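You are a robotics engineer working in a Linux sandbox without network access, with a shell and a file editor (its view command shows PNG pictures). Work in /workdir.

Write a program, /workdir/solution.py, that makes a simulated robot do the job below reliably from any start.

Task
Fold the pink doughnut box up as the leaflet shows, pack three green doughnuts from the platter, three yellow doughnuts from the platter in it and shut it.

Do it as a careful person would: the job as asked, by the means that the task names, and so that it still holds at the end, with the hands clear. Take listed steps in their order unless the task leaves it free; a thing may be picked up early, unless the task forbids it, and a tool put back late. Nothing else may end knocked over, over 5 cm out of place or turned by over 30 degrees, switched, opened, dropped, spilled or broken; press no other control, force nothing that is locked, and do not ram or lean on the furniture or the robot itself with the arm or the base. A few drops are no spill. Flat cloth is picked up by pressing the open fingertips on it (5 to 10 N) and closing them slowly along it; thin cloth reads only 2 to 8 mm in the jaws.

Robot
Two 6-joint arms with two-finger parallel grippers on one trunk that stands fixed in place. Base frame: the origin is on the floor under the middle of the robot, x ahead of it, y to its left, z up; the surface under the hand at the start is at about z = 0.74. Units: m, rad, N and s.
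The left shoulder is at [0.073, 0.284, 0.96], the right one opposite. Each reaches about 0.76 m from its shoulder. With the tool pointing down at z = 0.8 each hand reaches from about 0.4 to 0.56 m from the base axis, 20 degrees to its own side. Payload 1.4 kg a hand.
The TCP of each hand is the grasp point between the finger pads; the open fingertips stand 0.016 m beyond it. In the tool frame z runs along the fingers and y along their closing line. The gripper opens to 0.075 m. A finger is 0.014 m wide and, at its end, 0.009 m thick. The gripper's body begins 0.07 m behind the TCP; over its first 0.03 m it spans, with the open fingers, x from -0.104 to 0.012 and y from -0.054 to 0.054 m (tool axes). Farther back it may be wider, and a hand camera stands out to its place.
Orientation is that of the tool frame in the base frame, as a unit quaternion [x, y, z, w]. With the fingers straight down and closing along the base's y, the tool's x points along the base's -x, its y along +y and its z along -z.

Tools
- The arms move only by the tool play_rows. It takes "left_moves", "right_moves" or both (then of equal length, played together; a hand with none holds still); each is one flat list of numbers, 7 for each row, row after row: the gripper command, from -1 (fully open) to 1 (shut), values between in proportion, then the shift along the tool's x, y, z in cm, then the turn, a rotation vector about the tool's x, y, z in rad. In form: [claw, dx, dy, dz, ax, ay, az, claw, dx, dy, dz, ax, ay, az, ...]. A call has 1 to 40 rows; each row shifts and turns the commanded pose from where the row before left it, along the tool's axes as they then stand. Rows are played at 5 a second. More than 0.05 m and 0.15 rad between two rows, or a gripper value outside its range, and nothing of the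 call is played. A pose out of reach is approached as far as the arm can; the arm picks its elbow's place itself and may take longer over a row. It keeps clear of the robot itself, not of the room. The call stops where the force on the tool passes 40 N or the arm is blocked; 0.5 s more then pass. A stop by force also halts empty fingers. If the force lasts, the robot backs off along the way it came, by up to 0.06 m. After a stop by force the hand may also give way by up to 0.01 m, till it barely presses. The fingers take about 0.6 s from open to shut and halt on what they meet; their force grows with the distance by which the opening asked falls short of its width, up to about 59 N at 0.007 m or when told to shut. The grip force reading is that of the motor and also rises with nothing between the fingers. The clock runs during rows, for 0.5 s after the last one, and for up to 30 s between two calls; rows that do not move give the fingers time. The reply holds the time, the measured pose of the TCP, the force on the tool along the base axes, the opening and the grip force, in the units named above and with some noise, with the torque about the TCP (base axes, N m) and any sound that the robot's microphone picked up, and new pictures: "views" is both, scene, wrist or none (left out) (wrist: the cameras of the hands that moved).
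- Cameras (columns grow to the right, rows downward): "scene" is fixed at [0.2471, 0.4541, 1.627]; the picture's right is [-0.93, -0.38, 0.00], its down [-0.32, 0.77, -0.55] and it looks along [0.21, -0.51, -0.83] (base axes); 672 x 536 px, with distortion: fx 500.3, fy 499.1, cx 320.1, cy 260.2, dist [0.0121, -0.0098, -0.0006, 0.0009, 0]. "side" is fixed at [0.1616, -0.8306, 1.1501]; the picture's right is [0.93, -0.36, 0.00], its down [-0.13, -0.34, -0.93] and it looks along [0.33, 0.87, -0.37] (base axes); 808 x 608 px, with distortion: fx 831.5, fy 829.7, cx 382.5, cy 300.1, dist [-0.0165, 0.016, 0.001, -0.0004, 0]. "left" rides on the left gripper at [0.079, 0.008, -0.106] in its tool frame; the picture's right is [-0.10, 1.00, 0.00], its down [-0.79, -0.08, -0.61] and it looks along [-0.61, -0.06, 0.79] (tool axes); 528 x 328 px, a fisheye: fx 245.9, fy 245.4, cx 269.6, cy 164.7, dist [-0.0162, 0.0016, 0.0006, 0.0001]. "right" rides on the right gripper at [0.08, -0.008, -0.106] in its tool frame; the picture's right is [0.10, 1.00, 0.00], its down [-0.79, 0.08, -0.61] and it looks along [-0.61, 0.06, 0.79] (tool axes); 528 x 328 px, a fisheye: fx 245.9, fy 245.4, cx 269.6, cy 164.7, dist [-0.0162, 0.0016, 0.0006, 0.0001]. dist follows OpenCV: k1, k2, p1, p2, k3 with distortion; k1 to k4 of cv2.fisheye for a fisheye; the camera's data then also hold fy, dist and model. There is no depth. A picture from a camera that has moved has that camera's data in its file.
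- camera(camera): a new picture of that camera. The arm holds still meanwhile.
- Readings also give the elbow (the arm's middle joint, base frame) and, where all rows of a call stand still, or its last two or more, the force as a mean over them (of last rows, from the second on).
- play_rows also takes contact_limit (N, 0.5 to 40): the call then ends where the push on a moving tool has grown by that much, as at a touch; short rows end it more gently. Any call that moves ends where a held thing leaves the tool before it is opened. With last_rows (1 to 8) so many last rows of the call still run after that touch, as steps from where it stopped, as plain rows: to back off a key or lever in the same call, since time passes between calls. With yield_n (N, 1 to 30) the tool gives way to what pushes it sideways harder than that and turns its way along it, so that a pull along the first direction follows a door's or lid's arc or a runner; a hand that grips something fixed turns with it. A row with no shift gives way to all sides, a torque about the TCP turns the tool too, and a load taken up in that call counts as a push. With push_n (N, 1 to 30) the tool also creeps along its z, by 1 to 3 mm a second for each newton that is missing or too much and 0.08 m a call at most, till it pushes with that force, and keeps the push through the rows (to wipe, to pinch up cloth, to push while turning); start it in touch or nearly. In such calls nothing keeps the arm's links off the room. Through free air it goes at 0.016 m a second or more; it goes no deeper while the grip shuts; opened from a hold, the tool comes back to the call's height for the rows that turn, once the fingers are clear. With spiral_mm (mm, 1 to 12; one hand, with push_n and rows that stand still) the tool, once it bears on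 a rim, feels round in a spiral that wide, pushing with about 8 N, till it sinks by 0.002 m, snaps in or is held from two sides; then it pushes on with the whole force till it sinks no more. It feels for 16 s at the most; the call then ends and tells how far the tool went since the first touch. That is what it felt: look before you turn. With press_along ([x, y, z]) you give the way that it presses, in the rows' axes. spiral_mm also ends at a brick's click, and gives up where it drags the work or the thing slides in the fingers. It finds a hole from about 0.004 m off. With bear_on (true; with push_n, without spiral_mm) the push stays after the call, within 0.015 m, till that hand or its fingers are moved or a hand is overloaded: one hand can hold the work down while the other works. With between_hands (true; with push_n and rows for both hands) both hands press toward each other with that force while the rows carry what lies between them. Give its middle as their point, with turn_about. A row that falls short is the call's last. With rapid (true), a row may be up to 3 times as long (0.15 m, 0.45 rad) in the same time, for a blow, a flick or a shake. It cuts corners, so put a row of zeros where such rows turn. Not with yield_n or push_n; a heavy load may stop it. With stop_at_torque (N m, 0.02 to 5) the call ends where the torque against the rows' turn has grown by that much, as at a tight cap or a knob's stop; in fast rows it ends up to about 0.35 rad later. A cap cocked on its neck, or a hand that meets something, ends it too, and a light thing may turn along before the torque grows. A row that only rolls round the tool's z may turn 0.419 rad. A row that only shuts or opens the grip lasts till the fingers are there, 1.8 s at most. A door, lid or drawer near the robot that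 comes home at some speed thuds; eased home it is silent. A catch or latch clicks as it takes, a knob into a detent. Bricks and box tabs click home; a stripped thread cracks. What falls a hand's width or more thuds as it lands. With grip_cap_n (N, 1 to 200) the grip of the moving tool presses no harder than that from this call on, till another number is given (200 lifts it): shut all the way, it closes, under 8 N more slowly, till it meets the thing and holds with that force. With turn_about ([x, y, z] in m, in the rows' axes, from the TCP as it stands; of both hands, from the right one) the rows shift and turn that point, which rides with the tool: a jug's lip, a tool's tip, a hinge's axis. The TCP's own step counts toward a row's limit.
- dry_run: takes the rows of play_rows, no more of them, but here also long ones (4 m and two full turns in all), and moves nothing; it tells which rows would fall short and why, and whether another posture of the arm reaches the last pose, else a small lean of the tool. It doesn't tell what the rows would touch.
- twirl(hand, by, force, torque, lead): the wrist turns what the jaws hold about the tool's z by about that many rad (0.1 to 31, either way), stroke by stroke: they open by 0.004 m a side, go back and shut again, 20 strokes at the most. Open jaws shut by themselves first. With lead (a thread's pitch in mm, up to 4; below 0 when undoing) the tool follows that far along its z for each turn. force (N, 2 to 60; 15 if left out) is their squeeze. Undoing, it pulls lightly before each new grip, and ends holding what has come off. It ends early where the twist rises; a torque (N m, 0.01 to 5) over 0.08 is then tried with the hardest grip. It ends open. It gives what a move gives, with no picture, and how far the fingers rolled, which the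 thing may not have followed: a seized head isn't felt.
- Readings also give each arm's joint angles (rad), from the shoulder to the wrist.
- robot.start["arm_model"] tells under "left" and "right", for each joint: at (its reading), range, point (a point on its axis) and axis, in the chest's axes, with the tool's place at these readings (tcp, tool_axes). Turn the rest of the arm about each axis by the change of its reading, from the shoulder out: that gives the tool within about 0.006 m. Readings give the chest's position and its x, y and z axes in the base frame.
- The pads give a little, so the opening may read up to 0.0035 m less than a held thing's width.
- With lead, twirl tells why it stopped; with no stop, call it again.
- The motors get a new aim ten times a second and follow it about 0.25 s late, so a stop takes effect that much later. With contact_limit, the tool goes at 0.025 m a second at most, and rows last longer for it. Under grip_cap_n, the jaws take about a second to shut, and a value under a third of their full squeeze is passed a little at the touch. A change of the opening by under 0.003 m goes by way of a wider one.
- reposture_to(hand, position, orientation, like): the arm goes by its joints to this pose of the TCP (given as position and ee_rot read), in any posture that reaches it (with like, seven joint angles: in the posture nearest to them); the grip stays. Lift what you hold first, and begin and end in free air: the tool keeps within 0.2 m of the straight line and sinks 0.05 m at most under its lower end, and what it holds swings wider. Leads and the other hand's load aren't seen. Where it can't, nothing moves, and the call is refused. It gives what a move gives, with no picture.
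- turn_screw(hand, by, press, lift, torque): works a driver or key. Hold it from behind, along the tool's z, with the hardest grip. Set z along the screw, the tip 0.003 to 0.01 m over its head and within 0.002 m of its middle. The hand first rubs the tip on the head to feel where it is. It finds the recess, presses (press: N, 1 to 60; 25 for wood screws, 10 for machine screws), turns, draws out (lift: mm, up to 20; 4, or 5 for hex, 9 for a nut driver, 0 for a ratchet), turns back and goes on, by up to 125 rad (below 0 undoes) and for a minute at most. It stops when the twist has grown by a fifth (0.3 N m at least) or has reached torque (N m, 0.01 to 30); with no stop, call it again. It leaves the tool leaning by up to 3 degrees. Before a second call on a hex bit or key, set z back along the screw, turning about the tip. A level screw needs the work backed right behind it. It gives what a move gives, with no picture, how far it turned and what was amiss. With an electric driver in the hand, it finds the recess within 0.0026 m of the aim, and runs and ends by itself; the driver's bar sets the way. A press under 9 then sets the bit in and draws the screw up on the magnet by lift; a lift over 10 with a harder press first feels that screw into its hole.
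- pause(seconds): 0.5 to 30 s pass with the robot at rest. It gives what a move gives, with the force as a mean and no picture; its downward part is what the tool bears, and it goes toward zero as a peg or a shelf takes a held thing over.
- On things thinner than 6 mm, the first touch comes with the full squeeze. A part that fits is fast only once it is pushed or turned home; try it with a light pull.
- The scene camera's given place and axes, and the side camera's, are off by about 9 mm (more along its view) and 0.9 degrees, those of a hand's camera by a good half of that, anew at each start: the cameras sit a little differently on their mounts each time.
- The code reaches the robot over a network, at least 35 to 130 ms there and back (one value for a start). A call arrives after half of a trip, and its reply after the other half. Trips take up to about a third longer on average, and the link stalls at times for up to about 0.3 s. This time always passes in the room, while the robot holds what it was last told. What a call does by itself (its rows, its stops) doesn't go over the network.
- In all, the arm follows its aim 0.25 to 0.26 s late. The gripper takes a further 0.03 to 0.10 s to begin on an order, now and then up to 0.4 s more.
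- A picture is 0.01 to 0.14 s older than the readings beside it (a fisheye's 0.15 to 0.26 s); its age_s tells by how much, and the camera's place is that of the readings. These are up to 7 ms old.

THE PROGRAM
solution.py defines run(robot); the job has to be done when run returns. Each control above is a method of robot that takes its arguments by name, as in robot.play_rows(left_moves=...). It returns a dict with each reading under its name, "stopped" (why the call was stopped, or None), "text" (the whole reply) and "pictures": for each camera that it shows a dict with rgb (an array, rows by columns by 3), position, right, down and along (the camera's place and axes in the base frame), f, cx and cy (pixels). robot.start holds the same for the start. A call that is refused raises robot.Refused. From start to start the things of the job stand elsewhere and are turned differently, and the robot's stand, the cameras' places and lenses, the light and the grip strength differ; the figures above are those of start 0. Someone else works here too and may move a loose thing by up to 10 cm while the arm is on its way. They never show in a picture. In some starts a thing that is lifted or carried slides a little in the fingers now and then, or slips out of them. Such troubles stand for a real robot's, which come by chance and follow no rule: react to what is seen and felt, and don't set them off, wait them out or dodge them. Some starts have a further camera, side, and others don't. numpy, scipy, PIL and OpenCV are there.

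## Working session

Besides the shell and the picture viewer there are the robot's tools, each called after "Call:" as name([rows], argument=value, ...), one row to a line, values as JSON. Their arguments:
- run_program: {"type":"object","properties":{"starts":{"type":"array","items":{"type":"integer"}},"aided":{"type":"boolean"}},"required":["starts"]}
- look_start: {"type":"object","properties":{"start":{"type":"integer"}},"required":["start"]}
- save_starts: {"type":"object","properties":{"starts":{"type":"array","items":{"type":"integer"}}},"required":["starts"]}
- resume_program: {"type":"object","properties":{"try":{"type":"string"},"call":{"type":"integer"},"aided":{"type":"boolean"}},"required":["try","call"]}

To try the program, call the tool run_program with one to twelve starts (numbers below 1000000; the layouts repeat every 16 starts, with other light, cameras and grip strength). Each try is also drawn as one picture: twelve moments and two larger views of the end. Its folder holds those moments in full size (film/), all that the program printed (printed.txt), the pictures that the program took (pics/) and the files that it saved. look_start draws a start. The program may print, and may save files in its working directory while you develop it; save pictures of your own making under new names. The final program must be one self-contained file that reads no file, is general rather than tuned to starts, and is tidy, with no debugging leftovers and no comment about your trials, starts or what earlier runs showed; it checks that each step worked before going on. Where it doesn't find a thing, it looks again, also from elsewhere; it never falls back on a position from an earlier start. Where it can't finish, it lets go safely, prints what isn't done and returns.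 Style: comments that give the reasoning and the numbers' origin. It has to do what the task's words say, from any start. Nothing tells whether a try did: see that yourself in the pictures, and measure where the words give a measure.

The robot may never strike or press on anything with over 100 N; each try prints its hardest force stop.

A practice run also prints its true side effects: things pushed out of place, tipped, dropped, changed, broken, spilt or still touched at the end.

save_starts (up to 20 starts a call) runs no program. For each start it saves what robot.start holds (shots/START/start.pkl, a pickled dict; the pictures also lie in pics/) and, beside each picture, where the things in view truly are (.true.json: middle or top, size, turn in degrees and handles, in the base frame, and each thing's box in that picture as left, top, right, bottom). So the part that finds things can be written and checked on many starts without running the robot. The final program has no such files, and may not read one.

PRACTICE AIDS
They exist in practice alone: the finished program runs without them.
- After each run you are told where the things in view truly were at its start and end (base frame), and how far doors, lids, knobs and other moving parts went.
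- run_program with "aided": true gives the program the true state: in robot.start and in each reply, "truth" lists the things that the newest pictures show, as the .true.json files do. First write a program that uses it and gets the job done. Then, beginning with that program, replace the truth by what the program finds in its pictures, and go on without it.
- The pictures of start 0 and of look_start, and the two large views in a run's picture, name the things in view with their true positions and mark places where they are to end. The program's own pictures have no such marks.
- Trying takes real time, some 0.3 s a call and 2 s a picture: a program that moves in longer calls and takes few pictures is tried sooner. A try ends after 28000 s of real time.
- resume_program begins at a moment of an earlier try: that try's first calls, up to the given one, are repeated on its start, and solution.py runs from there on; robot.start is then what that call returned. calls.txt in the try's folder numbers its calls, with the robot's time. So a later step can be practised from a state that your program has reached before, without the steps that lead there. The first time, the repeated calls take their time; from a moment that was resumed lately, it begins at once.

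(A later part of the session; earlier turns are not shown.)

```bash
cd /workdir; cat solution.py | sed -n 1,520p
```

```text
"""Fold the pink doughnut box, pack three green and three yellow doughnuts in it and shut it.

The arms are soft and their readings are off by centimetres, so the program first calibrates them on the flat blank.
From then on it keeps a model of the box (its place and the angle of each crease), plans every stroke on that model,
fits the model to a hand camera's picture before and after the stroke, and repeats what has not worked.
Lengths are in metres, forces in newtons, and angles in degrees unless they belong to joints or poses.
"""
import re
from contextlib import suppress

import cv2
import numpy as np
from scipy.ndimage import map_coordinates
from scipy.spatial.transform import Rotation

TABLE = 0.74  # height of the table top, as given; refined when the arms are calibrated
UP = np.array([0.0, 0.0, 1.0])


class Failed(Exception):
    """A step could not be done; the text says which."""


    """Things are not as a stroke was planned for, so it has to be planned anew."""


def until(done, attempt, tries, what):
    """Call attempt(number of the try) till done() holds."""
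    for k in range(tries):
        if done():
            return
        with suppress(Again):
            attempt(k)
    if not done():
        raise Failed(what)


# ----------------------------------------------------------------------------- geometry

def sin(degrees):
    return np.sin(np.radians(degrees))


def cos(degrees):
    return np.cos(np.radians(degrees))


def rot(v):
    return cv2.Rodrigues(np.asarray(v, float))[0]


def rotvec(R):
    return cv2.Rodrigues(np.ascontiguousarray(R))[0].ravel()


def pose(p=(0, 0, 0), R=np.eye(3)):
    T = np.eye(4)
    T[:3, :3], T[:3, 3] = R, p
    return T


def inv(T):
    return pose(-T[:3, :3].T @ T[:3, 3], T[:3, :3].T)


def nudge(x):
    """Pose from a shift and a rotation vector."""
    return pose(x[:3], rot(x[3:6]))


def on_table(x, y, yaw, z=0.0):
    return pose((x, y, z), rot((0, 0, yaw)))


def apply(T, P):
    return np.asarray(P, float) @ T[:3, :3].T + T[:3, 3]


def unit(v):
    return v / (np.linalg.norm(v, axis=-1, keepdims=True) + 1e-12)


def turn_about(point, axis, angle):
    R = rot(np.asarray(axis) * angle)
    return pose(point - R @ point, R)


def blend(A, B, t):
    R = A[:3, :3] @ rot(t * rotvec(A[:3, :3].T @ B[:3, :3]))
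    return pose(A[:3, 3] + t * (B[:3, 3] - A[:3, 3]), R)


def gap(A, B):
    """How far apart two poses are; a radian counts as the 0.1 m by which it moves the hand's body."""
    return np.linalg.norm(A[:3, 3] - B[:3, 3]) + 0.1 * np.linalg.norm(rotvec(A[:3, :3].T @ B[:3, :3]))


def hand_down(yaw=0.0, lean=0.0, towards=0.0):
    """Fingers down, turned by yaw, then pointing `lean` off the vertical to the heading `towards` (degrees).
    At yaw 0 the hand camera looks along +x and the jaws close along y."""
    yaw, lean, towards = np.radians([yaw, lean, towards])
    return rot(lean * np.array([np.sin(towards), -np.cos(towards), 0])) @ rot((0, 0, yaw)) @ np.diag([-1.0, 1, -1])


def placed(p, R, point=(0, 0, 0.015)):
    """Tool pose that puts `point` of the tool (by default the fingertips' middle) at p."""
    return pose(np.asarray(p, float) - R @ np.asarray(point, float), R)


def jacobian(f, x, step=1e-5):
    r = f(x)
    return r, np.array([(f(x + step * e) - r) / step for e in np.eye(len(x))]).T


# ----------------------------------------------------------------------------- the box
# Box frame: origin on the table under the middle of the bottom, y towards the lid, x to the far side.
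# All sizes were measured on pictures of the flat blank. The card is 3 mm thick and hinges at half of that.

CARD = 0.003


def mirrored(half):
    return half + [(-x, y) for x, y in half[::-1]]


def panel_table():
    """name: (parent, a point of the hinge, direction from the hinge out along the panel, outline)."""
    table = {
        "bottom": (None, (0, 0), (0, 1), mirrored([(0.109, -0.082), (0.109, 0.081)])),
        "front wall": ("bottom", (0, -0.082), (0, -1), mirrored([(0.108, -0.131), (0.108, -0.082)])),
        "wall top": ("front wall", (0, -0.131), (0, -1), mirrored([(0.106, -0.138), (0.107, -0.131)])),
        "inner wall": ("wall top", (0, -0.138), (0, -1), mirrored([(0.1032, -0.1832), (0.106, -0.138)])),
        "back wall": ("bottom", (0, 0.081), (0, 1), mirrored([(0.108, 0.081), (0.108, 0.131)])),
        "lid": ("back wall", (0, 0.131), (0, 1), mirrored([(0.104, 0.131), (0.104, 0.283)])),
        "lid flap": ("lid", (0, 0.283), (0, 1), mirrored([(0.1003, 0.283), (0.0879, 0.3255)])),
    }
    ear = [(0.110, 0.079), (0.155, 0.079), (0.155, 0.1178), (0.1455, 0.1364), (0.110, 0.1364)]
    wing = [(0.104, 0.133), (0.1161, 0.1404), (0.127, 0.1515), (0.1367, 0.1657), (0.1453, 0.1833),
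            (0.1453, 0.2622), (0.104, 0.2787)]
    side = [(0.109, -0.078), (0.1577, -0.078), (0.1577, 0.078), (0.109, 0.078)]
    for name, sx in (("far", 1), ("near", -1)):
        table[name + " side"] = ("bottom", (sx * 0.109, 0), (sx, 0), [(sx * x, y) for x, y in side[::sx]])
        table[name + " wing"] = ("lid", (sx * 0.104, 0.22), (sx, 0), [(sx * x, y) for x, y in wing[::sx]])
        for end, sy in (("front", -1), ("back", 1)):
            table[f"{name} {end} ear"] = (name + " side", (sx * 0.132, sy * 0.079), (0, sy),
                                          [(sx * x, sy * y) for x, y in ear[::sx * sy]])
    return table


class Panel:
    def __init__(self, parent, hinge, out, outline):
        self.parent = parent
        self.hinge = np.array([*hinge, CARD / 2])
        self.out = np.array([*out, 0.0])
        self.axis = np.cross(self.out, UP)  # a positive turn about it raises the panel
        self.outline = np.array([(x, y, CARD / 2) for x, y in outline])  # anticlockwise
        self.normals = unit(np.cross(np.roll(self.outline, -1, 0) - self.outline, UP))
        self.length = ((self.outline - self.hinge) @ self.out).max()
        # Points for the edge search, every 6 mm, leaving out the corners.
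        points, normals = [], []
        for a, b, n in zip(self.outline, np.roll(self.outline, -1, 0), self.normals):
            size = np.linalg.norm(b - a)
            count = int((size - 0.006) / 0.006)
            for k in range(count):
                points.append(a + (b - a) * (0.003 + (k + 0.5) / count * (size - 0.006)) / size)
                normals.append(n)
        self.points, self.point_normals = np.array(points), np.array(normals)

    def beyond(self, P):
        """How far points in the blank's plane lie outside the outline."""
        return (P @ self.normals.T - (self.outline * self.normals).sum(1)).max(-1)


PANELS = {name: Panel(*entry) for name, entry in panel_table().items()}
HINGES = [name for name in PANELS if name != "bottom"]
# Which of each panel's points lie on a cut edge rather than on a crease.
CUT = {name: np.all([other.beyond(p.points) > 0.0012 for key, other in PANELS.items()
                     if key == p.parent or other.parent == name], axis=0) for name, p in PANELS.items()}


class Box:
    """What is known of the box: its place on the table and each crease's angle (degrees, 0 = flat)."""

    def __init__(self, place, z=TABLE):
        self.place = np.array(place, float)  # x, y, yaw
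        self.z = z
        self.angle = dict.fromkeys(HINGES, 0.0)

    def copy(self, place=None, angles=()):
        twin = Box(self.place if place is None else place, self.z)
        twin.angle = {**self.angle, **dict(angles)}
        return twin

    @property
    def yaw(self):
        return np.degrees(self.place[2])

    @property
    def T(self):
        return on_table(*self.place, self.z)

    def frames(self):
        """For each panel the pose that carries its points from the flat blank to the world."""
        frames = {"bottom": self.T}
        for name in HINGES:
            p = PANELS[name]
            frames[name] = frames[p.parent] @ turn_about(p.hinge, p.axis, np.radians(self.angle[name]))
        return frames

    def motion(self, place):
        """What carries the box to that place."""
        return on_table(*place, self.z) @ inv(self.T)

    def edge_points(self):
        frames = self.frames()
        return np.concatenate([apply(frames[name], p.points) for name, p in PANELS.items()])

    def clearance(self, P):
        """Distance of each point from the card."""
        frames, out = self.frames(), []
        for name, p in PANELS.items():
            local = apply(inv(frames[name]), P)
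            out.append(np.hypot(np.maximum(p.beyond(local), 0), local[..., 2] - CARD / 2))
        return np.min(out, axis=0) - CARD / 2


def first_hit(frames, eye, rays):
    """Distance along each ray to the nearest panel, inf if there is none."""
    best = np.full(len(rays), np.inf)
    for name, p in PANELS.items():
        back = inv(frames[name])
        o, d = apply(back, eye), rays @ back[:3, :3].T
        t = (CARD / 2 - o[2]) / np.where(np.abs(d[:, 2]) < 1e-9, 1e-9, d[:, 2])
        hit = (p.beyond(o + t[:, None] * d) < 0.0005) & (t > 0) & (t < best)
        best[hit] = t[hit]
    return best
# ----------------------------------------------------------------------------- pictures

class View:
    """One picture with its lens and the camera's pose T (columns: right, down, along, place)."""

    def __init__(self, picture):
        self.rgb = np.asarray(picture["rgb"])
        self.T = pose(picture["position"], np.array([picture[k] for k in ("right", "down", "along")]).T)
        self.focal = np.array([picture["f"], picture.get("fy", picture["f"])])
        self.centre = np.array([picture["cx"], picture["cy"]])
        self.dist = np.array(picture.get("dist", [0] * 5), float)
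        self.fisheye = picture.get("model") == "fisheye"
        smooth = cv2.GaussianBlur(self.rgb.astype(np.float32), (0, 0), 0.7)
        self.light = smooth.mean(2)
        # Red against green tells the card from the grey table whatever the brightness.
        self.pink = (smooth[..., 0] - smooth[..., 1]) / (smooth[..., 0] + smooth[..., 1] + 30)
        self.smooth = smooth
        self.dark = 0.33 * np.percentile(self.light, 80)  # fingers, arms and floor are darker than this

    def project(self, P, T=None):
        T = self.T if T is None else T
        x, y, z = np.moveaxis((P - T[:3, 3]) @ T[:3, :3], -1, 0)
        k = self.dist
        if self.fisheye:
            r = np.hypot(x, y) + 1e-12
            t = np.arctan2(r, z)
            scale = t * np.polyval([*k[3::-1], 1], t * t) / r
            u, v = x * scale, y * scale
        else:
            a, b = x / np.maximum(z, 1e-3), y / np.maximum(z, 1e-3)
            r2 = np.minimum(a * a + b * b, 1.5)
            scale = 1 + r2 * (k[0] + r2 * (k[1] + r2 * k[4]))
            u = a * scale + 2 * k[2] * a * b + k[3] * (r2 + 2 * a * a)
            v = b * scale + k[2] * (r2 + 2 * b * b) + 2 * k[3] * a * b
        return np.stack([u, v], -1) * self.focal + self.centre

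    def rays(self, uv, T=None):
        T = self.T if T is None else T
        p = (np.asarray(uv, float) - self.centre) / self.focal
        r = np.linalg.norm(p, axis=-1, keepdims=True) + 1e-12
        if self.fisheye:
            t = r
            for _ in range(3):
                t = r / np.polyval([*self.dist[3::-1], 1], t * t)
            d = np.concatenate([p / r * np.sin(t), np.cos(t)], -1)
        else:
            d = np.concatenate([p / (1 + r * r * (self.dist[0] + r * r * self.dist[1])), np.ones_like(r)], -1)
        return unit(d) @ T[:3, :3].T

    @staticmethod
    def sample(image, uv, outside=0.0):
        return map_coordinates(image, [uv[..., 1], uv[..., 0]], order=1, cval=outside)

    def fingertips(self, expected):
        """Pixel of each dark finger's end near where it is expected, or NaN where the ground is too dark."""
        found = np.full((2, 2), np.nan)
        grey = self.rgb.astype(np.float32).mean(2)
        for i, (u, v) in enumerate(expected.astype(int) - 18):
            patch = cv2.resize(grey[v:v + 48, u:u + 36], None, fx=4, fy=4, interpolation=cv2.INTER_CUBIC)
            dark, bright = np.percentile(patch, [3, 60])
            if bright - dark < 35:
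                continue
            _, labels, stats, _ = cv2.connectedComponentsWithStats((patch < (dark + bright) / 2).astype(np.uint8))
            rows, cols = np.nonzero(labels == 1 + stats[1:, cv2.CC_STAT_AREA].argmax())
            if rows.min() > 2:
                found[i] = u + (cols[rows < rows.min() + 4].mean() + 0.5) / 4 - 0.5, v + rows.min() / 4 - 0.5
        return found


def card_mask(view):
    """+1 where the picture shows pink card, -1 where it shows something else, 0 where it is too dark to tell."""
    _, g, b = np.moveaxis(view.smooth, -1, 0)
    lit = view.light > view.dark
    grey = np.median(view.pink[lit & (view.pink < np.percentile(view.pink[lit], 50))])
    # Icing and dough are reddish too, but lack blue.
    card = (view.pink > grey + 0.07) & (b > 0.72 * g)
    return np.where(lit, np.where(card, 1.0, -1.0), 0.0).astype(np.float32)


def search_box(view, box, yaws):
    """Place of the box as it is folded, by sliding its silhouette over the picture as thrown on the table,
    and how well that matches (0..1)."""
    cell, half = 0.005, 100
    xs, ys = np.arange(-0.3, 1.15, cell), np.arange(-0.65, 1.1, cell)
    ground = np.stack([*np.meshgrid(xs, ys, indexing="ij"), np.full((len(xs), len(ys)), box.z)], -1)
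    seen = view.sample(card_mask(view), view.project(ground)).astype(np.float32)
    eye, trial, best = view.T[:3, 3], box.copy(), (-1.0, None)
    for yaw in yaws:
        trial.place[2] = yaw
        shape, frames = np.zeros((2 * half + 1,) * 2, np.uint8), trial.frames()
        for name, p in PANELS.items():
            rays = apply(frames[name], p.outline) - eye
            thrown = eye + rays * (eye[2] - box.z) / np.maximum(-rays[:, 2:], 0.02)
            cv2.fillPoly(shape, [np.round((thrown[:, :2] - box.place[:2])[:, ::-1] / cell + half).astype(int)], 1)
        rim = cv2.dilate(shape, np.ones((9, 9), np.uint8)) - shape
        score = cv2.matchTemplate(seen, shape / np.float32(2 * shape.sum()) - rim / np.float32(2 * rim.sum()), cv2.TM_CCORR)
        i, j = np.unravel_index(score.argmax(), score.shape)
        if score[i, j] > best[0]:
            best = (float(score[i, j]), np.array([xs[i + half], ys[j + half], yaw]))
    return best[1], best[0]


class Outline:
    """The stretches of the box's edges where a camera should see the pink end, and where it does.
    It ends against the background, and on both sides of a cut edge, which shows the pale inside of the card."""

    def __init__(self, view, T, box, reach):
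        frames, eye = box.frames(), T[:3, 3]
        names = np.concatenate([[name] * len(p.points) for name, p in PANELS.items()])
        local, cut = np.concatenate([p.points for p in PANELS.values()]), np.concatenate(list(CUT.values()))
        world = box.edge_points()
        outward = np.concatenate([p.point_normals @ frames[name][:3, :3].T for name, p in PANELS.items()])
        upward = np.concatenate([np.tile(frames[name][:3, 2], (len(p.points), 1)) for name, p in PANELS.items()])
        face = np.sign(((eye - world) * upward).sum(1))[:, None]  # the one that is turned to the camera
        rim = face * upward * 0.4 * CARD
        near, far = view.project(world + rim, T), view.project(world - rim, T)
        tangent = unit(view.project(world + rim + 0.001 * np.cross(upward, outward), T) - near)
        normal = np.c_[tangent[:, 1], -tangent[:, 0]]
        facing = ((eye - world) * outward).sum(1) > 0
        away = view.project(world + rim + 0.001 * outward - facing[:, None] * rim, T) - near
        normal *= np.sign((away * normal).sum(1))[:, None]
        probe = world - rim + 0.001 * outward - eye
        pale = cut & facing & (((far - near) * normal).sum(1) > 2)
        pale &= first_hit(frames, eye, unit(probe)) > np.linalg.norm(probe, axis=1) - 0.001

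        def card(uv):
            return np.isfinite(first_hit(frames, eye, view.rays(uv, T)))

        # The foot of a panel seen edge-on would be mistaken for its top.
        distinct = cut | (np.linalg.norm(near[:, None] - near[pale], axis=-1).min(1, initial=99) > reach + 7)
        keep = np.r_[distinct & card(near - 4 * normal) & (pale | ~card(near + 4 * normal)), pale & card(far + 4 * normal)]
        uv, normal, tangent = np.r_[near, far], np.r_[normal, -normal], np.r_[tangent, tangent]
        keep &= (uv > 4).all(1) & (uv < np.array(view.rgb.shape[1::-1]) - 5).all(1)
        uv, normal, tangent = uv[keep], normal[keep], tangent[keep]
        local, names = np.r_[local + face * UP * 0.4 * CARD, local - face * UP * 0.4 * CARD][keep], np.r_[names, names][keep]

        steps = np.arange(-reach - 3, reach + 3.01, 0.5)
        lines = uv[:, None] + normal[:, None] * steps[None, :, None] + np.multiply.outer([-2, 0, 2], tangent)[:, :, None]
        pink, light = view.sample(view.pink, lines, np.nan).mean(0), view.sample(view.light, lines).mean(0)
        drop = np.nan_to_num(pink[:, :-6] - pink[:, 6:])
        drop[np.minimum(light[:, :-6], light[:, 6:]) < view.dark] = 0
        k, i = np.clip(drop.argmax(1), 1, drop.shape[1] - 2), np.arange(len(uv))
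        a, b, c = drop[i, k - 1], drop[i, k], drop[i, k + 1]
        offset = steps[k + 3] + 0.5 * np.clip(0.5 * (a - c) / np.minimum(a - 2 * b + c, -1e-6), -1, 1)
        found = (b > 0.035) & (light[i, np.minimum(k + 9, len(steps) - 1)] > view.dark)
        self.expected = int((light[:, len(steps) // 2 - 6:len(steps) // 2 + 7].min(1) > view.dark).sum())
        self.view, self.normal = view, normal[found]
        self.uv = (uv + normal * offset[:, None])[found]
        self.local, self.names = local[found], names[found]
        self.groups = {name: self.names == name for name in set(self.names)}

    def misfit(self, T, frames):
        """Pixels by which each stretch of the model lies off the edge found."""
        world = np.empty_like(self.local)
        for name, members in self.groups.items():
            world[members] = apply(frames[name], self.local[members])
        return ((self.view.project(world, T) - self.uv) * self.normal).sum(1)


def locate_camera(view, box):
    """Camera pose that lays the box's outline on the picture, its covariance, and the share of the outline met."""
    T, frames = view.T, box.frames()
    for reach in (30, 20, 12, 8, 5, 3, 3):
        outline = Outline(view, T, box, reach)
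        if len(outline.uv) < 25:
            return T, None, 0.0
        for _ in range(3):
            r, J = jacobian(lambda x: outline.misfit(T @ nudge(x), frames), np.zeros(6))
            w = 1 / (1 + (r / (0.15 * reach)) ** 2)
            normal = J.T @ (J * w[:, None])
            T = T @ nudge(-np.linalg.solve(normal + np.diag([1e4] * 3 + [1e3] * 3) * reach / 3, J.T @ (w * r)))
    # Neighbouring edge points err together, hence a whole pixel of doubt for each.
    return T, np.linalg.inv(normal + 1e-3 * np.eye(6)), (np.abs(r) < 1).sum() / max(outline.expected, 1)


def track(view, box, free, drift, reaches):
    """Fit the box's place (doubt: `drift` metres) and the creases in `free` (name: doubt in degrees) to the picture.
    Returns the new box, the share of its outline that was met, and the doubt left in each free angle."""
    # A calibrated hand camera is good to about a millimetre and 0.2 degrees.
    spread = np.r_[drift, drift, 5 * drift, [0.001] * 3, [0.003] * 3, list(free.values())]
    x = np.zeros(len(spread))

    def state(x):
        change = x * spread
        trial = box.copy(box.place + change[:3], {name: box.angle[name] + d for name, d in zip(free, change[9:])})
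        return view.T @ nudge(change[3:9]), trial

    def misfit(x):
        T, trial = state(x)
        return outline.misfit(T, trial.frames())

    for reach in reaches:
        outline = Outline(view, *state(x), reach)
        if len(outline.uv) < 20:
            return box, 0.0, dict(free)
        for _ in range(2):
            r, J = jacobian(misfit, x, 1e-3)
            w = 1 / (1 + (r / (0.2 * reach)) ** 2) / (0.4 * reach) ** 2
            normal = J.T @ (J * w[:, None]) + np.eye(len(x))
            x = x - np.linalg.solve(normal, J.T @ (w * r) + x)
    doubt = np.sqrt(np.diag(np.linalg.inv(normal))) * spread
    share = (np.abs(misfit(x)) < 1.2).sum() / max(outline.expected, len(outline.uv), 40)
    return state(x)[1], share, dict(zip(free, doubt[9:]))


def gauge(view, box, name, low, high):
    """The angle of one crease at which most of the outline is met; of equals, the one nearest to the expected."""
    def score(angle):
        trial = box.copy(angles={name: angle})
        outline = Outline(view, view.T, trial, 4)
        met = (np.abs(outline.misfit(view.T, trial.frames())) < 3).sum()
        return met - 0.4 * outline.expected - 0.02 * abs(angle - box.angle[name])

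    return max(np.arange(low, high + 1, 2.5), key=score)


def follow(view, box, loose, ranges, drift):
    """Like track, for a box that may have been moved far. `ranges` gives the bounds of the angles that are unknown."""
    def fit(trial, reaches):
        # A wide search also meets wrong edges, so it may move the box but not bend it.
        trial = track(view, trial, {}, drift, reaches)[0]
        for name, bounds in ranges.items():
            trial = trial.copy(angles={name: gauge(view, trial, name, *bounds)})
        return track(view, trial, {**loose, **dict.fromkeys(ranges, 8)}, drift, (7, 5, 4, 3))

    found = max(fit(box, (6,)), fit(box, (20, 12, 7)), key=lambda found: found[1])
    if found[1] < 0.7:
        place, _ = search_box(view, box, box.place[2] + np.radians(np.arange(-48, 49, 4)))
        other = fit(box.copy(place), (12, 7))
        if other[1] > found[1] + 0.08:
            found = other
    return found


# ----------------------------------------------------------------------------- doughnuts
# They are 56 mm across and 23 mm high with a 14 mm hole, so their middle lies about 15 mm over the table,
# on the platter as in the box. The icing is seen some 5 mm above that.

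RING, TUBE, MIDDLE = 0.0165, 0.0115, 0.015


class Doughnut:
    def __init__(self, colour, place):
        self.colour, self.place = colour, place

    def clearance(self, P):
        d = P - self.place
        return np.hypot(np.hypot(d[..., 0], d[..., 1]) - RING, d[..., 2]) - TUBE


def find_doughnuts(view, z):
    """The rings of green or yellow icing that a hand camera looks down on, if their middles are at the height z."""
    cell, eye = 0.0015, view.T[:3, 3]
    reach = min(0.36, 1.5 * (eye[2] - z))  # farther out, the rings hide each other
    span = np.arange(-reach, reach, cell)
    ground = np.stack([*np.meshgrid(eye[0] + span, eye[1] + span, indexing="ij"), np.full((len(span),) * 2, z + 0.005)], -1)
    uv = view.project(ground).astype(np.float32)
    rgb = cv2.remap(view.smooth, uv[..., 0], uv[..., 1], cv2.INTER_LINEAR)
    lit = rgb.mean(2) > 0.8 * view.dark
    burnt = rgb[..., 0] > 246  # in a bright picture the red of the yellow icing is cut off
    # Shares of red, green and blue, with the grey of the table as white.
    shares = view.smooth[view.light > view.dark][::7]
    shares = shares / shares.sum(1, keepdims=True)
    rgb = rgb / np.median(shares[np.ptp(shares, axis=1) < np.percentile(np.ptp(shares, axis=1), 20) + 0.03], axis=0)
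    r, g, b = np.moveaxis(rgb / (rgb.sum(2, keepdims=True) + 1e-6), -1, 0)
    radius = cell * np.hypot(*np.mgrid[-26:27, -26:27])
    ring, rim = (radius > 0.009) & (radius < 0.0265), (radius > 0.029) & (radius < 0.036)
    template = np.float32(ring / ring.sum() - 0.8 * rim / rim.sum())
    # A ring on blue or purple is a print on something else.
    disc = np.float32(radius < 0.039)
    printed = cv2.filter2D(np.float32((b > g + 0.1) & (b > r)), -1, disc / disc.sum()) > 0.12
    found = []
    for colour, icing in (("green", (g - r > 0.045) & ~burnt & (g - b > 0.1)),
                          ("yellow", ((g - r < 0.03) & (g - b > 0.14)) | (burnt & (g - b > 0.1)))):
        score = cv2.filter2D(np.float32(icing & lit), -1, template) * ~printed
        while score.max() > 0.62:
            i, j = np.unravel_index(score.argmax(), score.shape)
            near = np.linalg.norm(ground - ground[i, j], axis=-1) < 0.04
            top = np.maximum(score - 0.9 * score[i, j], 0) * near
            found.append(Doughnut(colour, np.r_[np.tensordot(top, ground, 2)[:2] / top.sum(), z]))
            score[near] = 0
    return found
# ----------------------------------------------------------------------------- the arms
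```

```bash
cd /workdir; cat src/d_arm.py src/e_room.py src/f_rig.py
```

```text
# ----------------------------------------------------------------------------- the arms

JOINTS = [0, 1, 3, 4, 5, 6]  # the third reading is a dummy
# N m per rad of lag, and the lag (rad) that dry friction leaves, both measured by pressing on the table.
STIFFNESS = np.array([80.0, 80, 80, 10, 10, 10])
FRICTION = np.array([0.004, 0.013, 0.011, 0.008, 0.007, 0.006])
OPEN = 0.075
BODY = np.array([(x, y, -0.07) for x in (-0.104, 0.012) for y in (-0.054, 0.054)])  # the gripper body's corners, as given
# What calibration may find, as typical value and spread: 6 zero offsets of the joints (rad),
# their give under load (rad per N m), and shift and turn of the camera on its mount.
TYPICAL = np.r_[np.zeros(6), 0, 0.0015, 0.0005, 0.005, 0.005, 0, np.zeros(6)]
SPREAD = np.r_[[0.04] * 6, 1e-5, 0.0006, 0.0006, 0.003, 0.003, 1e-5, [0.004] * 3, [0.006] * 3]


def hand_points(width):
    """Points of the fingers and the camera in the tool's frame, as measured on pictures of the other hand.
    A finger's outer flank flares by 22 degrees; its edge on the camera's side is straight, the other runs out in a fin."""
    points = [(x, y, -0.09) for x in (0.06, 0.1) for y in (-0.025, 0.025)]
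    for s in np.arange(0, 0.072, 0.004):
        thick, fin = np.clip(0.002 + 0.4 * s, 0.009, 0.026), -np.interp(s, (0, 0.046, 0.071), (0.007, 0.04, 0.1))
        section = ((0.007, 0), (0.007, thick), (-0.007, thick), (fin, 0.009), (fin, 0), (fin / 2, 0))
        points += [(x, side * (width / 2 + y), 0.016 - s) for x, y in section for side in (-1, 1)]
    return np.array(points)


class Step:
    """A pose for the tool, with the opening to ask for and a force (N) to exert at a point, in the world's axes."""

    def __init__(self, T, width=None, force=(0, 0, 0), point=None):
        self.T, self.width = T, width
        force = np.asarray(force, float)
        lever = np.zeros(3) if point is None else point - T[:3, 3]
        self.wrench = np.r_[force, np.cross(lever, force)]

    def moved(self, M):
        step = Step(M @ self.T, self.width)
        step.wrench = (self.wrench.reshape(2, 3) @ M[:3, :3].T).ravel()
        return step


class Arm:
    def __init__(self, hand, start):
        self.hand = hand
        model, chest = start["arm_model"][hand], np.array(start["chest position"])
        self.zero, self.range = np.array(model["at"])[JOINTS], np.array(model["range"])[JOINTS]
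        self.points, self.axes = np.array(model["point"])[JOINTS] + chest, unit(np.array(model["axis"])[JOINTS])
        U, _, V = np.linalg.svd(np.array(model["tool_axes"]).T)
        self.home = pose(np.array(model["tcp"]) + chest, U @ V)
        self.mount = inv(self.home) @ View(start["pictures"][hand]).T
        self.fitted = TYPICAL.copy()
        self.asked, self.adrift = OPEN, False
        self.read(start)
        self.restart()

    def read(self, reply):
        self.q = np.array(reply[self.hand + "_joint angles"])[JOINTS]
        self.width = reply[self.hand + "_grip_width"]

    def restart(self):
        """After a stop the robot commands the pose that the arm has."""
        self.aim, self.command = self.q.copy(), self.q.copy()
        self.lead, self.wrench = np.zeros(6), np.zeros(6)

    def chain(self, q):
        """Tool pose, and a point and the axis of each joint, as the motors reckon them."""
        T, points, axes = np.eye(4), np.empty((6, 3)), np.empty((6, 3))
        for i in range(6):
            points[i], axes[i] = T[:3, :3] @ self.points[i] + T[:3, 3], T[:3, :3] @ self.axes[i]
            T = T @ turn_about(self.points[i], self.axes[i], q[i] - self.zero[i])
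        return T @ self.home, points, axes

    def torques(self, q, wrench):
        T, points, axes = self.chain(q)
        return np.cross(axes, T[:3, 3] - points) @ wrench[:3] + axes @ wrench[3:]

    def weight(self, q):
        """Gravity's torque on the joints, from rough masses of the links (kg)."""
        T, P, A = self.chain(q)
        centres = np.array([(P[1] + P[2]) / 2, (P[2] + P[3]) / 2, (P[3] + P[4]) / 2, P[5], P[5] + 0.05 * T[:3, 2]])
        masses = np.triu(np.ones((6, 5)), -1) * [1.2, 1.0, 0.45, 0.4, 0.7]
        moments = masses @ centres - masses.sum(1)[:, None] * P
        return -9.81 * (moments[:, 1] * A[:, 0] - moments[:, 0] * A[:, 1])

    def error(self, q, wrench=np.zeros(6), fitted=None):
        """What the joints' true angles differ by from their readings."""
        fitted = self.fitted if fitted is None else fitted
        return fitted[:6] + fitted[6:12] * (self.weight(q) - self.torques(q, wrench))

    def pose(self, q=None):
        """Where the tool truly is now, or would be at the readings q."""
        q = self.q if q is None else q
        return self.chain(q + self.error(q, self.wrench))[0]

    def camera(self, q):
        return self.pose(q) @ self.mount @ nudge(self.fitted[12:])

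    def solve(self, T, q=None, wrench=np.zeros(6)):
        """Readings at which the tool truly has the pose T, and the miss (m) left by the joints' limits."""
        q = self.guess(T) if q is None else q
        low, high = self.range[:, 0] + 0.02, self.range[:, 1] - 0.02
        for i in range(25):
            if i < 3 or i % 4 == 0:
                error = self.error(q, wrench)
            now, points, axes = self.chain(q + error)
            miss = np.r_[T[:3, 3] - now[:3, 3], 0.2 * rotvec(T[:3, :3] @ now[:3, :3].T)]
            if np.linalg.norm(miss) < 5e-5:
                break
            J = np.r_[np.cross(axes, now[:3, 3] - points).T, 0.2 * axes.T]
            change = np.linalg.solve(J.T @ J + 1e-4 * np.eye(6), J.T @ miss)
            J[:, ((q <= low) & (change < 0)) | ((q >= high) & (change > 0))] = 0
            change = np.linalg.solve(J.T @ J + 1e-4 * np.eye(6), J.T @ miss)
            q = np.clip(q + change * min(1, 0.4 / (np.abs(change).max() + 1e-9)), low, high)
        return q, np.linalg.norm(miss)

    def margin(self, steps):
        """The least room (rad) that the joints have left along the steps; below -0.005 if a pose is out of reach.
        The robot keeps the gripper's body out of x < 0.172, so coming near that counts as little room too."""
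        q, least = None, 0.25
        for step in steps:
            q, miss = self.solve(step.T, q, step.wrench)
            command = q + self.torques(q, step.wrench) / STIFFNESS
            room = min((command - self.range[:, 0]).min(), (self.range[:, 1] - command).min())
            clear = apply(self.chain(command)[0], BODY)[:, 0].min() - 0.172
            least = min(least, room if miss < 0.0005 else -miss, max(20 * clear, 0.1 * clear))
        return least

    def choose(self, options, plan):
        """The option whose steps, plan(option), suit the arm best (the first of equals), and its margin."""
        margins = [self.margin(plan(option)) for option in options]
        return options[int(np.argmax(margins))], max(margins)

    def guess(self, T):
        """An elbow-up posture that faces the pose, to start the solver from."""
        heading = np.arctan2(*(T[:3, 3] - 0.15 * T[:3, 2] - self.points[0])[1::-1])
        q = np.array([-heading, 0.7, 1.2, 1.1, np.pi / 2, 0.0])
        level = self.chain(q)[0]
        q[5] = np.clip(np.arctan2(level[:3, 1] @ T[:3, 0], level[:3, 0] @ T[:3, 0]) * (self.axes[5] @ self.home[:3, 2]),
                       *self.range[5])
        return q

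    def row(self, q, wrench):
        """The row that leads the joints to q. They are springs with friction, so the command runs ahead."""
        self.lead = np.clip(self.lead + 3 * (q - self.aim), -FRICTION, FRICTION)
        command = q + self.lead + self.torques(q, wrench) / STIFFNESS
        command = np.clip(command, self.range[:, 0] + 0.004, self.range[:, 1] - 0.004)
        rows, before = [], self.chain(self.command)[0]
        after = self.chain(command)[0]
        change = inv(before) @ after
        count = int(max(np.linalg.norm(change[:3, 3]) / 0.049, np.linalg.norm(rotvec(change[:3, :3])) / 0.148)) + 1
        for k in range(count):
            change = inv(blend(before, after, k / count)) @ blend(before, after, (k + 1) / count)
            rows.append([1 - 2 * self.asked / OPEN, *(100 * change[:3, 3]), *rotvec(change[:3, :3])])
        self.aim, self.command, self.wrench = q, command, wrench
        return rows

    def rows_to(self, q):
        """Rows for a move through free air, straight in the joints, so that none meets its limit."""
        begin, A, B = self.aim, self.chain(self.aim)[0], self.chain(q)[0]
        count = int(max(np.linalg.norm(A[:3, 3] - B[:3, 3]) / 0.035, np.linalg.norm(rotvec(A[:3, :3].T @ B[:3, :3])) / 0.12,
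                        np.abs(q - begin).max() / 0.14)) + 1
        return [r for k in range(count) for r in self.row(begin + (q - begin) * (k + 1) / count, np.zeros(6))]

    def rows_along(self, steps, pace):
        """Rows through the steps in straight lines, `pace` metres a row."""
        rows, A = [], self.pose(self.aim)
        for step in steps:
            before = self.wrench
            count = int(max(np.linalg.norm(step.T[:3, 3] - A[:3, 3]) / pace, np.linalg.norm(step.wrench - before) / 5,
                            np.linalg.norm(rotvec(A[:3, :3].T @ step.T[:3, :3])) / 0.12)) + 1
            # The opening changes in one go, since a change under 3 mm would loosen the jaws on the way.
            if step.width is not None:
                self.asked = float(np.clip(step.width, 0, OPEN))
            for k in range(1, count + 1):
                wrench = before + (step.wrench - before) * k / count
                rows += self.row(self.solve(blend(A, step.T, k / count), self.aim, wrench)[0], wrench)
            A = step.T
        return rows

    def holds_card(self):
        """Shut on the card, the jaws read 2 to 3 mm; shut on nothing, 0.1."""
        return 0.0008 < self.width < 0.007

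    def holds_doughnut(self):
        return self.asked == 0 and self.width > 0.04

    def tips(self):
        return apply(self.pose(), (0, 0, 0.015))


# ----------------------------------------------------------------------------- the table

RIM = np.array([0.122, 0.082])  # half the platter's length and width, measured on pictures


class Room:
    """The free part of the table: from its edge at x = front to the leaflet at x = back, left of the platter."""

    def __init__(self, views, box):
        cell = 0.004
        xs, ys = np.arange(0.1, 0.85, cell), np.arange(0.08, 0.62, cell)
        ground = np.stack([*np.meshgrid(xs, ys, indexing="ij"), np.full((len(xs), len(ys)), box.z)], -1)
        seen, brink, marked = np.zeros((3, len(xs), len(ys)))
        for view in views:
            clear = np.zeros(view.light.shape, np.uint8)
            cv2.circle(clear, tuple(view.centre.astype(int).tolist()), int(view.focal[0]), 1, -1)
            hand = view.project(hand_points(view.width + 0.01)[4:], view.arm.mount)
            hand = np.r_[hand, hand + (0, len(clear)), hand - (0, 12)]
            cv2.fillConvexPoly(clear, cv2.convexHull(hand.astype(np.int32)), 0)
            uv = view.project(ground)
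            valid = view.sample(cv2.erode(clear, np.ones((9, 9), np.uint8)).astype(float), uv) > 0.99
            # Print and rims are sharp; shadows and the table's grain are not.
            contrast = np.abs(view.light / (cv2.GaussianBlur(view.light, (0, 0), 3) + 1) - 1)
            seen += valid
            # At the table's edge the dark floor gives way to the top, at the same x in every picture.
            light = view.sample(view.light, uv)
            brink[1:-1] += valid[2:] & valid[:-2] & (light[2:] > 1.5 * light[:-2]) & (light[:-2] < 1.5 * view.dark)
            marked += valid * view.sample(cv2.blur(np.float32(contrast > 0.08), (5, 5)), uv)
        bare = box.clearance(ground) > 0.012
        taken = (cv2.blur(marked * bare / np.maximum(seen, 1), (3, 9)) > 0.06) & (xs[:, None] > box.place[0] + 0.1)
        backs = [xs[column].min() for column in taken.T if column.any()]
        votes = brink.sum(1) * (xs < box.place[0] - 0.1)
        # The robot's stand has edges too, but nearer ones.
        self.front = float(xs[votes > 0.6 * votes.max()].max()) if votes.max() > 40 else None
        self.back = float(np.percentile(backs + [xs[-1]] * (len(ys) - len(backs)), 8))
        self.platter = None

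    def add_platter(self, doughnuts):
        """The platter lies evenly round its two rows of three."""
        places = np.array([d.place[:2] for d in doughnuts])
        along = np.linalg.svd(places - places.mean(0))[2][0]
        self.platter = on_table(*places.mean(0), np.arctan2(along[1], along[0]))

    def inside_rim(self, P):
        """How far points lie inside the platter's rim; below 0 outside it."""
        return (RIM - np.abs(apply(inv(self.platter), P)[..., :2])).min(-1)

    @property
    def platter_y(self):
        """How far the platter reaches towards the box."""
        return self.platter[1, 3] + np.abs(self.platter[1, :2]) @ RIM


# ----------------------------------------------------------------------------- the robot as a whole

class Rig:
    """Both arms with their cameras, and what is known of the box, the doughnuts and the table."""

    def __init__(self, robot):
        self.robot, self.reply = robot, robot.start
        self.left, self.right = Arm("left", robot.start), Arm("right", robot.start)
        self.box = self.room = None
        self.locked = set()  # creases that other panels hold fast
        self.doughnuts, self.failed_grips, self.clicks = [], [], 0
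        self.slipped_at = None  # the row in which the last stop came, if that was for a slip

    # ---- moving

    def take(self, reply):
        self.reply = reply
        self.left.read(reply)
        self.right.read(reply)
        self.clicks += sum(line.count("click") for line in reply["text"].splitlines() if line.startswith("heard"))

    def send(self, rows, rest=0, picture=False, **options):
        """Play rows (per arm), then stand still for `rest` rows. True if all of them were played."""
        # The arm swings out for a second, and a hand camera's picture is a quarter of a second old.
        count = max(len(r) for r in rows.values()) + max(rest, 5 * picture)
        for arm, own in rows.items():
            own += [[1 - 2 * arm.asked / OPEN] + [0] * 6] * (count - len(own))
        for first in range(0, count, 40):
            moves = {arm.hand + "_moves": [float(x) for row in own[first:first + 40] for x in row] for arm, own in rows.items()}
            self.take(self.robot.play_rows(**moves, views="wrist" if picture and first + 40 >= count else "none", **options))
            text, stopped = self.reply["text"], self.reply["stopped"]
            if stopped or "as far as the arm can" in text:
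                # A stop resets the commands of both arms, so one that was holding the box down has to press anew.
                halted = (self.left, self.right) if stopped else tuple(rows)
                pressing = {arm: (arm.aim, arm.wrench) for arm in halted if arm not in rows and arm.wrench.any()}
                for arm in halted:
                    arm.restart()
                    arm.adrift = True
                for arm, push in pressing.items():
                    self.send({arm: arm.row(*push)})
                row = re.search(r"row (\d+).*left the tool", text)
                self.slipped_at = row and first + int(row.group(1))
                return False
        return True

    def resync(self, arm):
        """Rows are relative, and a stop leaves the command known only roughly: in free air, name it outright.
        There the arm ends within a centimetre of its aim, so a wider miss also means that the command has shifted."""
        if arm.adrift or gap(arm.pose(), arm.pose(arm.aim)) > 0.016:
            T = arm.chain(arm.command)[0]
            try:
                self.take(self.robot.reposture_to(hand=arm.hand, position=T[:3, 3].tolist(), like=np.insert(arm.q, 2, 0).tolist(),
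                                                  orientation=Rotation.from_matrix(T[:3, :3]).as_quat().tolist()))
            except self.robot.Refused:
                return
            arm.aim, arm.lead, arm.adrift = arm.q.copy(), np.zeros(6), False

    def move(self, arm, steps, pace=0.012, **options):
        return self.send({arm: arm.rows_along(steps, pace)}, **options)

    def squeeze(self, arm, steps, pace=0.012, **options):
        """Like move, for card that is meant to give way between the jaws. The robot takes that for a slip, so go on."""
        for _ in range(6):
            parts = [arm.rows_along([step], pace) for step in steps]
            if self.send({arm: sum(parts, [])}, **options):
                return True
            if not self.slipped_at:
                break
            steps = steps[min(np.searchsorted(np.cumsum([len(part) for part in parts]), self.slipped_at), len(steps) - 1):]
        return False

    def goto(self, arm, step, **options):
        """Through free air to the step's pose, over whatever of the box is in the way."""
        self.resync(arm)
        arm.asked = step.width
        A, B = arm.pose(arm.aim), step.T
        way = [arm.solve(B)[0]]
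        if self.box is not None and gap(A, pose((*B[:2, 3], A[2, 3]), B[:3, :3])) > 0.045:
            edges = self.box.edge_points()
            passed = np.linalg.norm(edges[:, None, :2] - np.linspace(A[:2, 3], B[:2, 3], 12), axis=-1).min(1) < 0.11
            top = max(self.box.z + 0.11, edges[passed, 2].max(initial=0) + 0.05)
            way = [arm.solve(pose((*T[:2, 3], top), T[:3, :3]), q)[0] for T, q in ((A, arm.aim), (B, way[0])) if T[2, 3] < top - 0.01] + way
        return self.send({arm: [row for q in way for row in arm.rows_to(q)]}, **options)

    def park(self, arm):
        """Out of the other arm's way, and clear of the box and the platter."""
        spot = (0.27, 0.47, 0.97) if arm is self.left else (0.27, -0.34, 0.94)
        if np.linalg.norm(arm.tips() - spot) > 0.04:
            self.goto(arm, Step(placed(spot, hand_down(0)), OPEN))

    def approach(self, arm, step):
        """Go to a stroke's first step and look from there."""
        before = self.box
        if not self.goto(arm, step, picture=True):
            raise Again
        stayed = self.look(arm)
        if gap(before.T, self.box.T) > 0.025 or not (stayed or self.goto(arm, step)):
            raise Again

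    def withdraw(self, arm, steps, finished=True, **options):
        """Play a stroke's way out; from its nearest step, if the stroke was not finished."""
        first = 0 if finished else int(np.argmin([gap(arm.pose(), step.T) for step in steps]))
        if not self.move(arm, steps[first:], pace=0.02, picture=True, **options):
            self.let_go(arm)

    def let_go(self, arm):
        """Loosen the jaws, draw the fingers back and lift them."""
        T = arm.pose()
        back = T @ pose((0, 0, -0.03))
        self.move(arm, [Step(T, min(OPEN, arm.width + 0.015))], rest=3, grip_cap_n=200)
        self.move(arm, [Step(back), Step(pose(0.06 * UP) @ back)])

    # ---- looking

    def view(self, arm):
        """A hand camera's picture, with the camera where calibration puts it."""
        if arm.hand not in (self.reply.get("pictures") or {}):
            self.reply = dict(self.reply, **self.robot.camera(camera=arm.hand))
        view = View(self.reply["pictures"][arm.hand])
        view.T, view.arm, view.q, view.width = arm.camera(arm.q), arm, arm.q.copy(), arm.width
        return view

    def lookout(self, arm, spot, turn=0.0, height=0.14):
        """A step that puts the hand over the spot, or as near to that as the arm reaches with ease.
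        The camera then sees clear of the fingers from 0.08 m before the spot to as far beyond it, and widely to both sides."""
        base = arm.points[0, :2]
        heading = np.degrees(np.arctan2(*(spot[:2] - base)[::-1]))
        p = base + unit(spot[:2] - base) * np.clip(np.linalg.norm(spot[:2] - base), 0.27, 0.48)
        width = arm.asked if arm.holds_doughnut() else OPEN
        return Step(placed((*p, max(spot[2], self.box.z) + height), hand_down(heading + turn)), width)

    def look(self, arm, ranges=(), drift=0.015, instead=None):
        """Find the box anew, and measure the creases in `ranges` (name: bounds of its angle); `instead` holds angles
        that it may have sprung to. True if that worked from where the hand is, False if it had to look from elsewhere."""
        ranges = dict(ranges)
        loose = {name: 8 if "ear" in name else 4 for name, a in self.box.angle.items() if abs(a) > 3 and name not in self.locked}
        panel = next(iter(ranges), "bottom")
        spot = apply(self.box.frames()[panel], PANELS[panel].outline.mean(0))
        for other in (None, (0, 0.12), (70, 0.14), (-70, 0.14), (0, 0.21)):
            if other:
                self.goto(arm, self.lookout(arm, spot, *other), picture=True)
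            view = self.view(arm)
            box, share, doubt = follow(view, self.box, loose, ranges, drift)
            if instead and share < 0.7:
                sprung = follow(view, self.box.copy(angles=instead), {**loose, **dict.fromkeys(instead, 12)}, ranges, drift)
                box, share, doubt = max((box, share, doubt), sprung, key=lambda found: found[1])
            if share > 0.5 and all(doubt[name] < 5 for name in ranges):
                self.shift_box(box)
                return not other
        raise Failed("the box could not be made out")

    def shift_box(self, box):
        """What lies in the box has gone along with it."""
        for doughnut in packed(self):
            doughnut.place = apply(self.box.motion(box.place), doughnut.place)
        self.box = box

    def see_doughnuts(self, view):
        """Bring the list of doughnuts up to date: one that should show in this picture but doesn't has gone."""
        found, eye = find_doughnuts(view, self.box.z + MIDDLE), view.T[:3, 3]
        turns = np.arange(0, 360, 30)
        for known in self.doughnuts:
            ring = known.place + 0.02 * np.c_[cos(turns), sin(turns), 0 * turns] + 0.008 * UP
            shows = (view.sample(view.light, view.project(ring)) > view.dark).all()
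            shows &= (first_hit(self.box.frames(), eye, unit(ring - eye)) > np.linalg.norm(ring - eye, axis=1)).all()
            shows &= np.linalg.norm((known.place - eye)[:2]) < eye[2] - known.place[2]
            if not shows and all(np.linalg.norm(d.place - known.place) > 0.04 for d in found):
                found.append(known)
        self.doughnuts = found

    # ---- calibration

    def calibrate(self):
        """Find the blank and use it as a target: its outline tells where a hand camera truly is.
        Returns the pictures taken, or None if they disagree, as when the blank was moved meanwhile."""
        left, right = self.left, self.right
        self.box, self.sightings = None, []
        self.send({left: left.rows_to(left.solve(placed((0.27, 0.3, 0.94), hand_down(0)))[0]),
                   right: right.rows_to(right.solve(placed((0.27, -0.34, 0.94), hand_down(0)))[0])})
        for y in (0.2, 0.35, 0.05):
            self.goto(left, Step(placed((0.27, y, 0.95), hand_down(0)), OPEN), picture=True)
            view = self.view(left)
            place, match = search_box(view, Box((0.4, 0.2, 0)), np.radians(np.arange(-180, 180, 4)))
            if match > 0.4:
                self.box = Box(place)
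                if self.sight(view):
                    break
        else:
            return None
        # Heading of the camera, distance and height of the fingertips from the spot looked at, lean and its heading.
        for arm, plan in ((left, ((60, 0.10, 0.15, 20, 120), (100, 0.12, 0.10, 0, 0), (10, 0.05, 0.08, 30, 0),
                                  (-50, 0.10, 0.14, 25, -120), (-85, 0.14, 0.10, 0, 0), (-20, -0.03, 0.12, 10, 30))),
                          (right, ((70, 0.27, 0.17, 5, 40), (110, 0.20, 0.10, 30, 130), (50, 0.20, 0.12, 30, 10),
                                   (90, 0.16, 0.08, 10, 50)))):
            for heading, distance, height, lean, towards in plan:
                spot = apply(self.box.T, (0, 0.06 if arm is left else 0, height))
                p = spot - distance * np.array([cos(heading), sin(heading), 0])
                offset = p[:2] - arm.points[0, :2]
                p[:2] = arm.points[0, :2] + unit(offset) * np.clip(np.linalg.norm(offset), 0.24, 0.46)
                p[0] = np.clip(p[0], 0.27, self.box.place[0] + 0.06)
                self.goto(arm, Step(placed(p, hand_down(heading, lean, towards)), OPEN), picture=True)
                self.sight(self.view(arm))
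            self.park(arm)
        views = [sighting[0] for sighting, misfit in zip(self.sightings, self.misfits) if misfit < 3]
        if sum(v.arm is left for v in views) < 5 or sum(v.arm is right for v in views) < 3:
            return None
        for view in views:
            view.T = view.arm.camera(view.q)
        return views

    def sight(self, view):
        """Add a picture of the flat blank to the calibration and fit that anew."""
        T, doubt, share = locate_camera(view, self.box)
        if share < 0.6:
            trial = self.box.copy(search_box(view, self.box, self.box.place[2] + np.radians(np.arange(-48, 49, 4)))[0])
            T, doubt, share = locate_camera(view, trial)
            T = self.box.T @ inv(trial.T) @ T
        if share < 0.6:
            return False
        arm = view.arm
        tips = np.array([(0.0059, side * (view.width / 2 + 0.0016), 0.0149) for side in (-1, 1)])  # their visible ends
        seen = view.fingertips(view.project(tips, arm.mount))
        # The arm model itself is good to about a millimetre and 0.2 degrees.
        weight = np.linalg.cholesky(np.linalg.inv(doubt + np.diag([0.0007] * 3 + [0.003] * 3) ** 2)).T
        self.sightings.append((view, inv(self.box.T) @ T, weight, arm.weight(view.q), tips, seen))
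        arms = (self.left, self.right)

        def misfit(x):
            fitted = {a: TYPICAL + SPREAD * x[4 + 18 * k:22 + 18 * k] for k, a in enumerate(arms)}
            blank, out = on_table(*x[:3], TABLE + 0.003 * x[3]), [x[3:]]
            for v, measured, w, load, ends, pixels in self.sightings:
                f = fitted[v.arm]
                mount = v.arm.mount @ nudge(f[12:])
                off = inv(blank @ measured) @ v.arm.chain(v.q + f[:6] + f[6:12] * load)[0] @ mount
                out += [w @ np.r_[off[:3, 3], rotvec(off[:3, :3])], np.nan_to_num(v.project(ends, mount) - pixels).ravel() / 0.7]
            return np.concatenate(out)

        x = np.r_[self.box.place, (self.box.z - TABLE) / 0.003, np.concatenate([(a.fitted - TYPICAL) / SPREAD for a in arms])]
        for softness in (100, 10, 3, 2):
            r, J = jacobian(misfit, x)
            w = 1 / (1 + (r / softness) ** 2)
            x = x - np.linalg.solve(J.T @ (J * w[:, None]), J.T @ (w * r))
        self.box.place, self.box.z = x[:3], TABLE + 0.003 * x[3]
        for k, a in enumerate(arms):
            a.fitted = TYPICAL + SPREAD * x[4 + 18 * k:22 + 18 * k]
        self.misfits = np.sqrt((misfit(x)[37:].reshape(-1, 10)[:, :6] ** 2).mean(1))
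        return True
```

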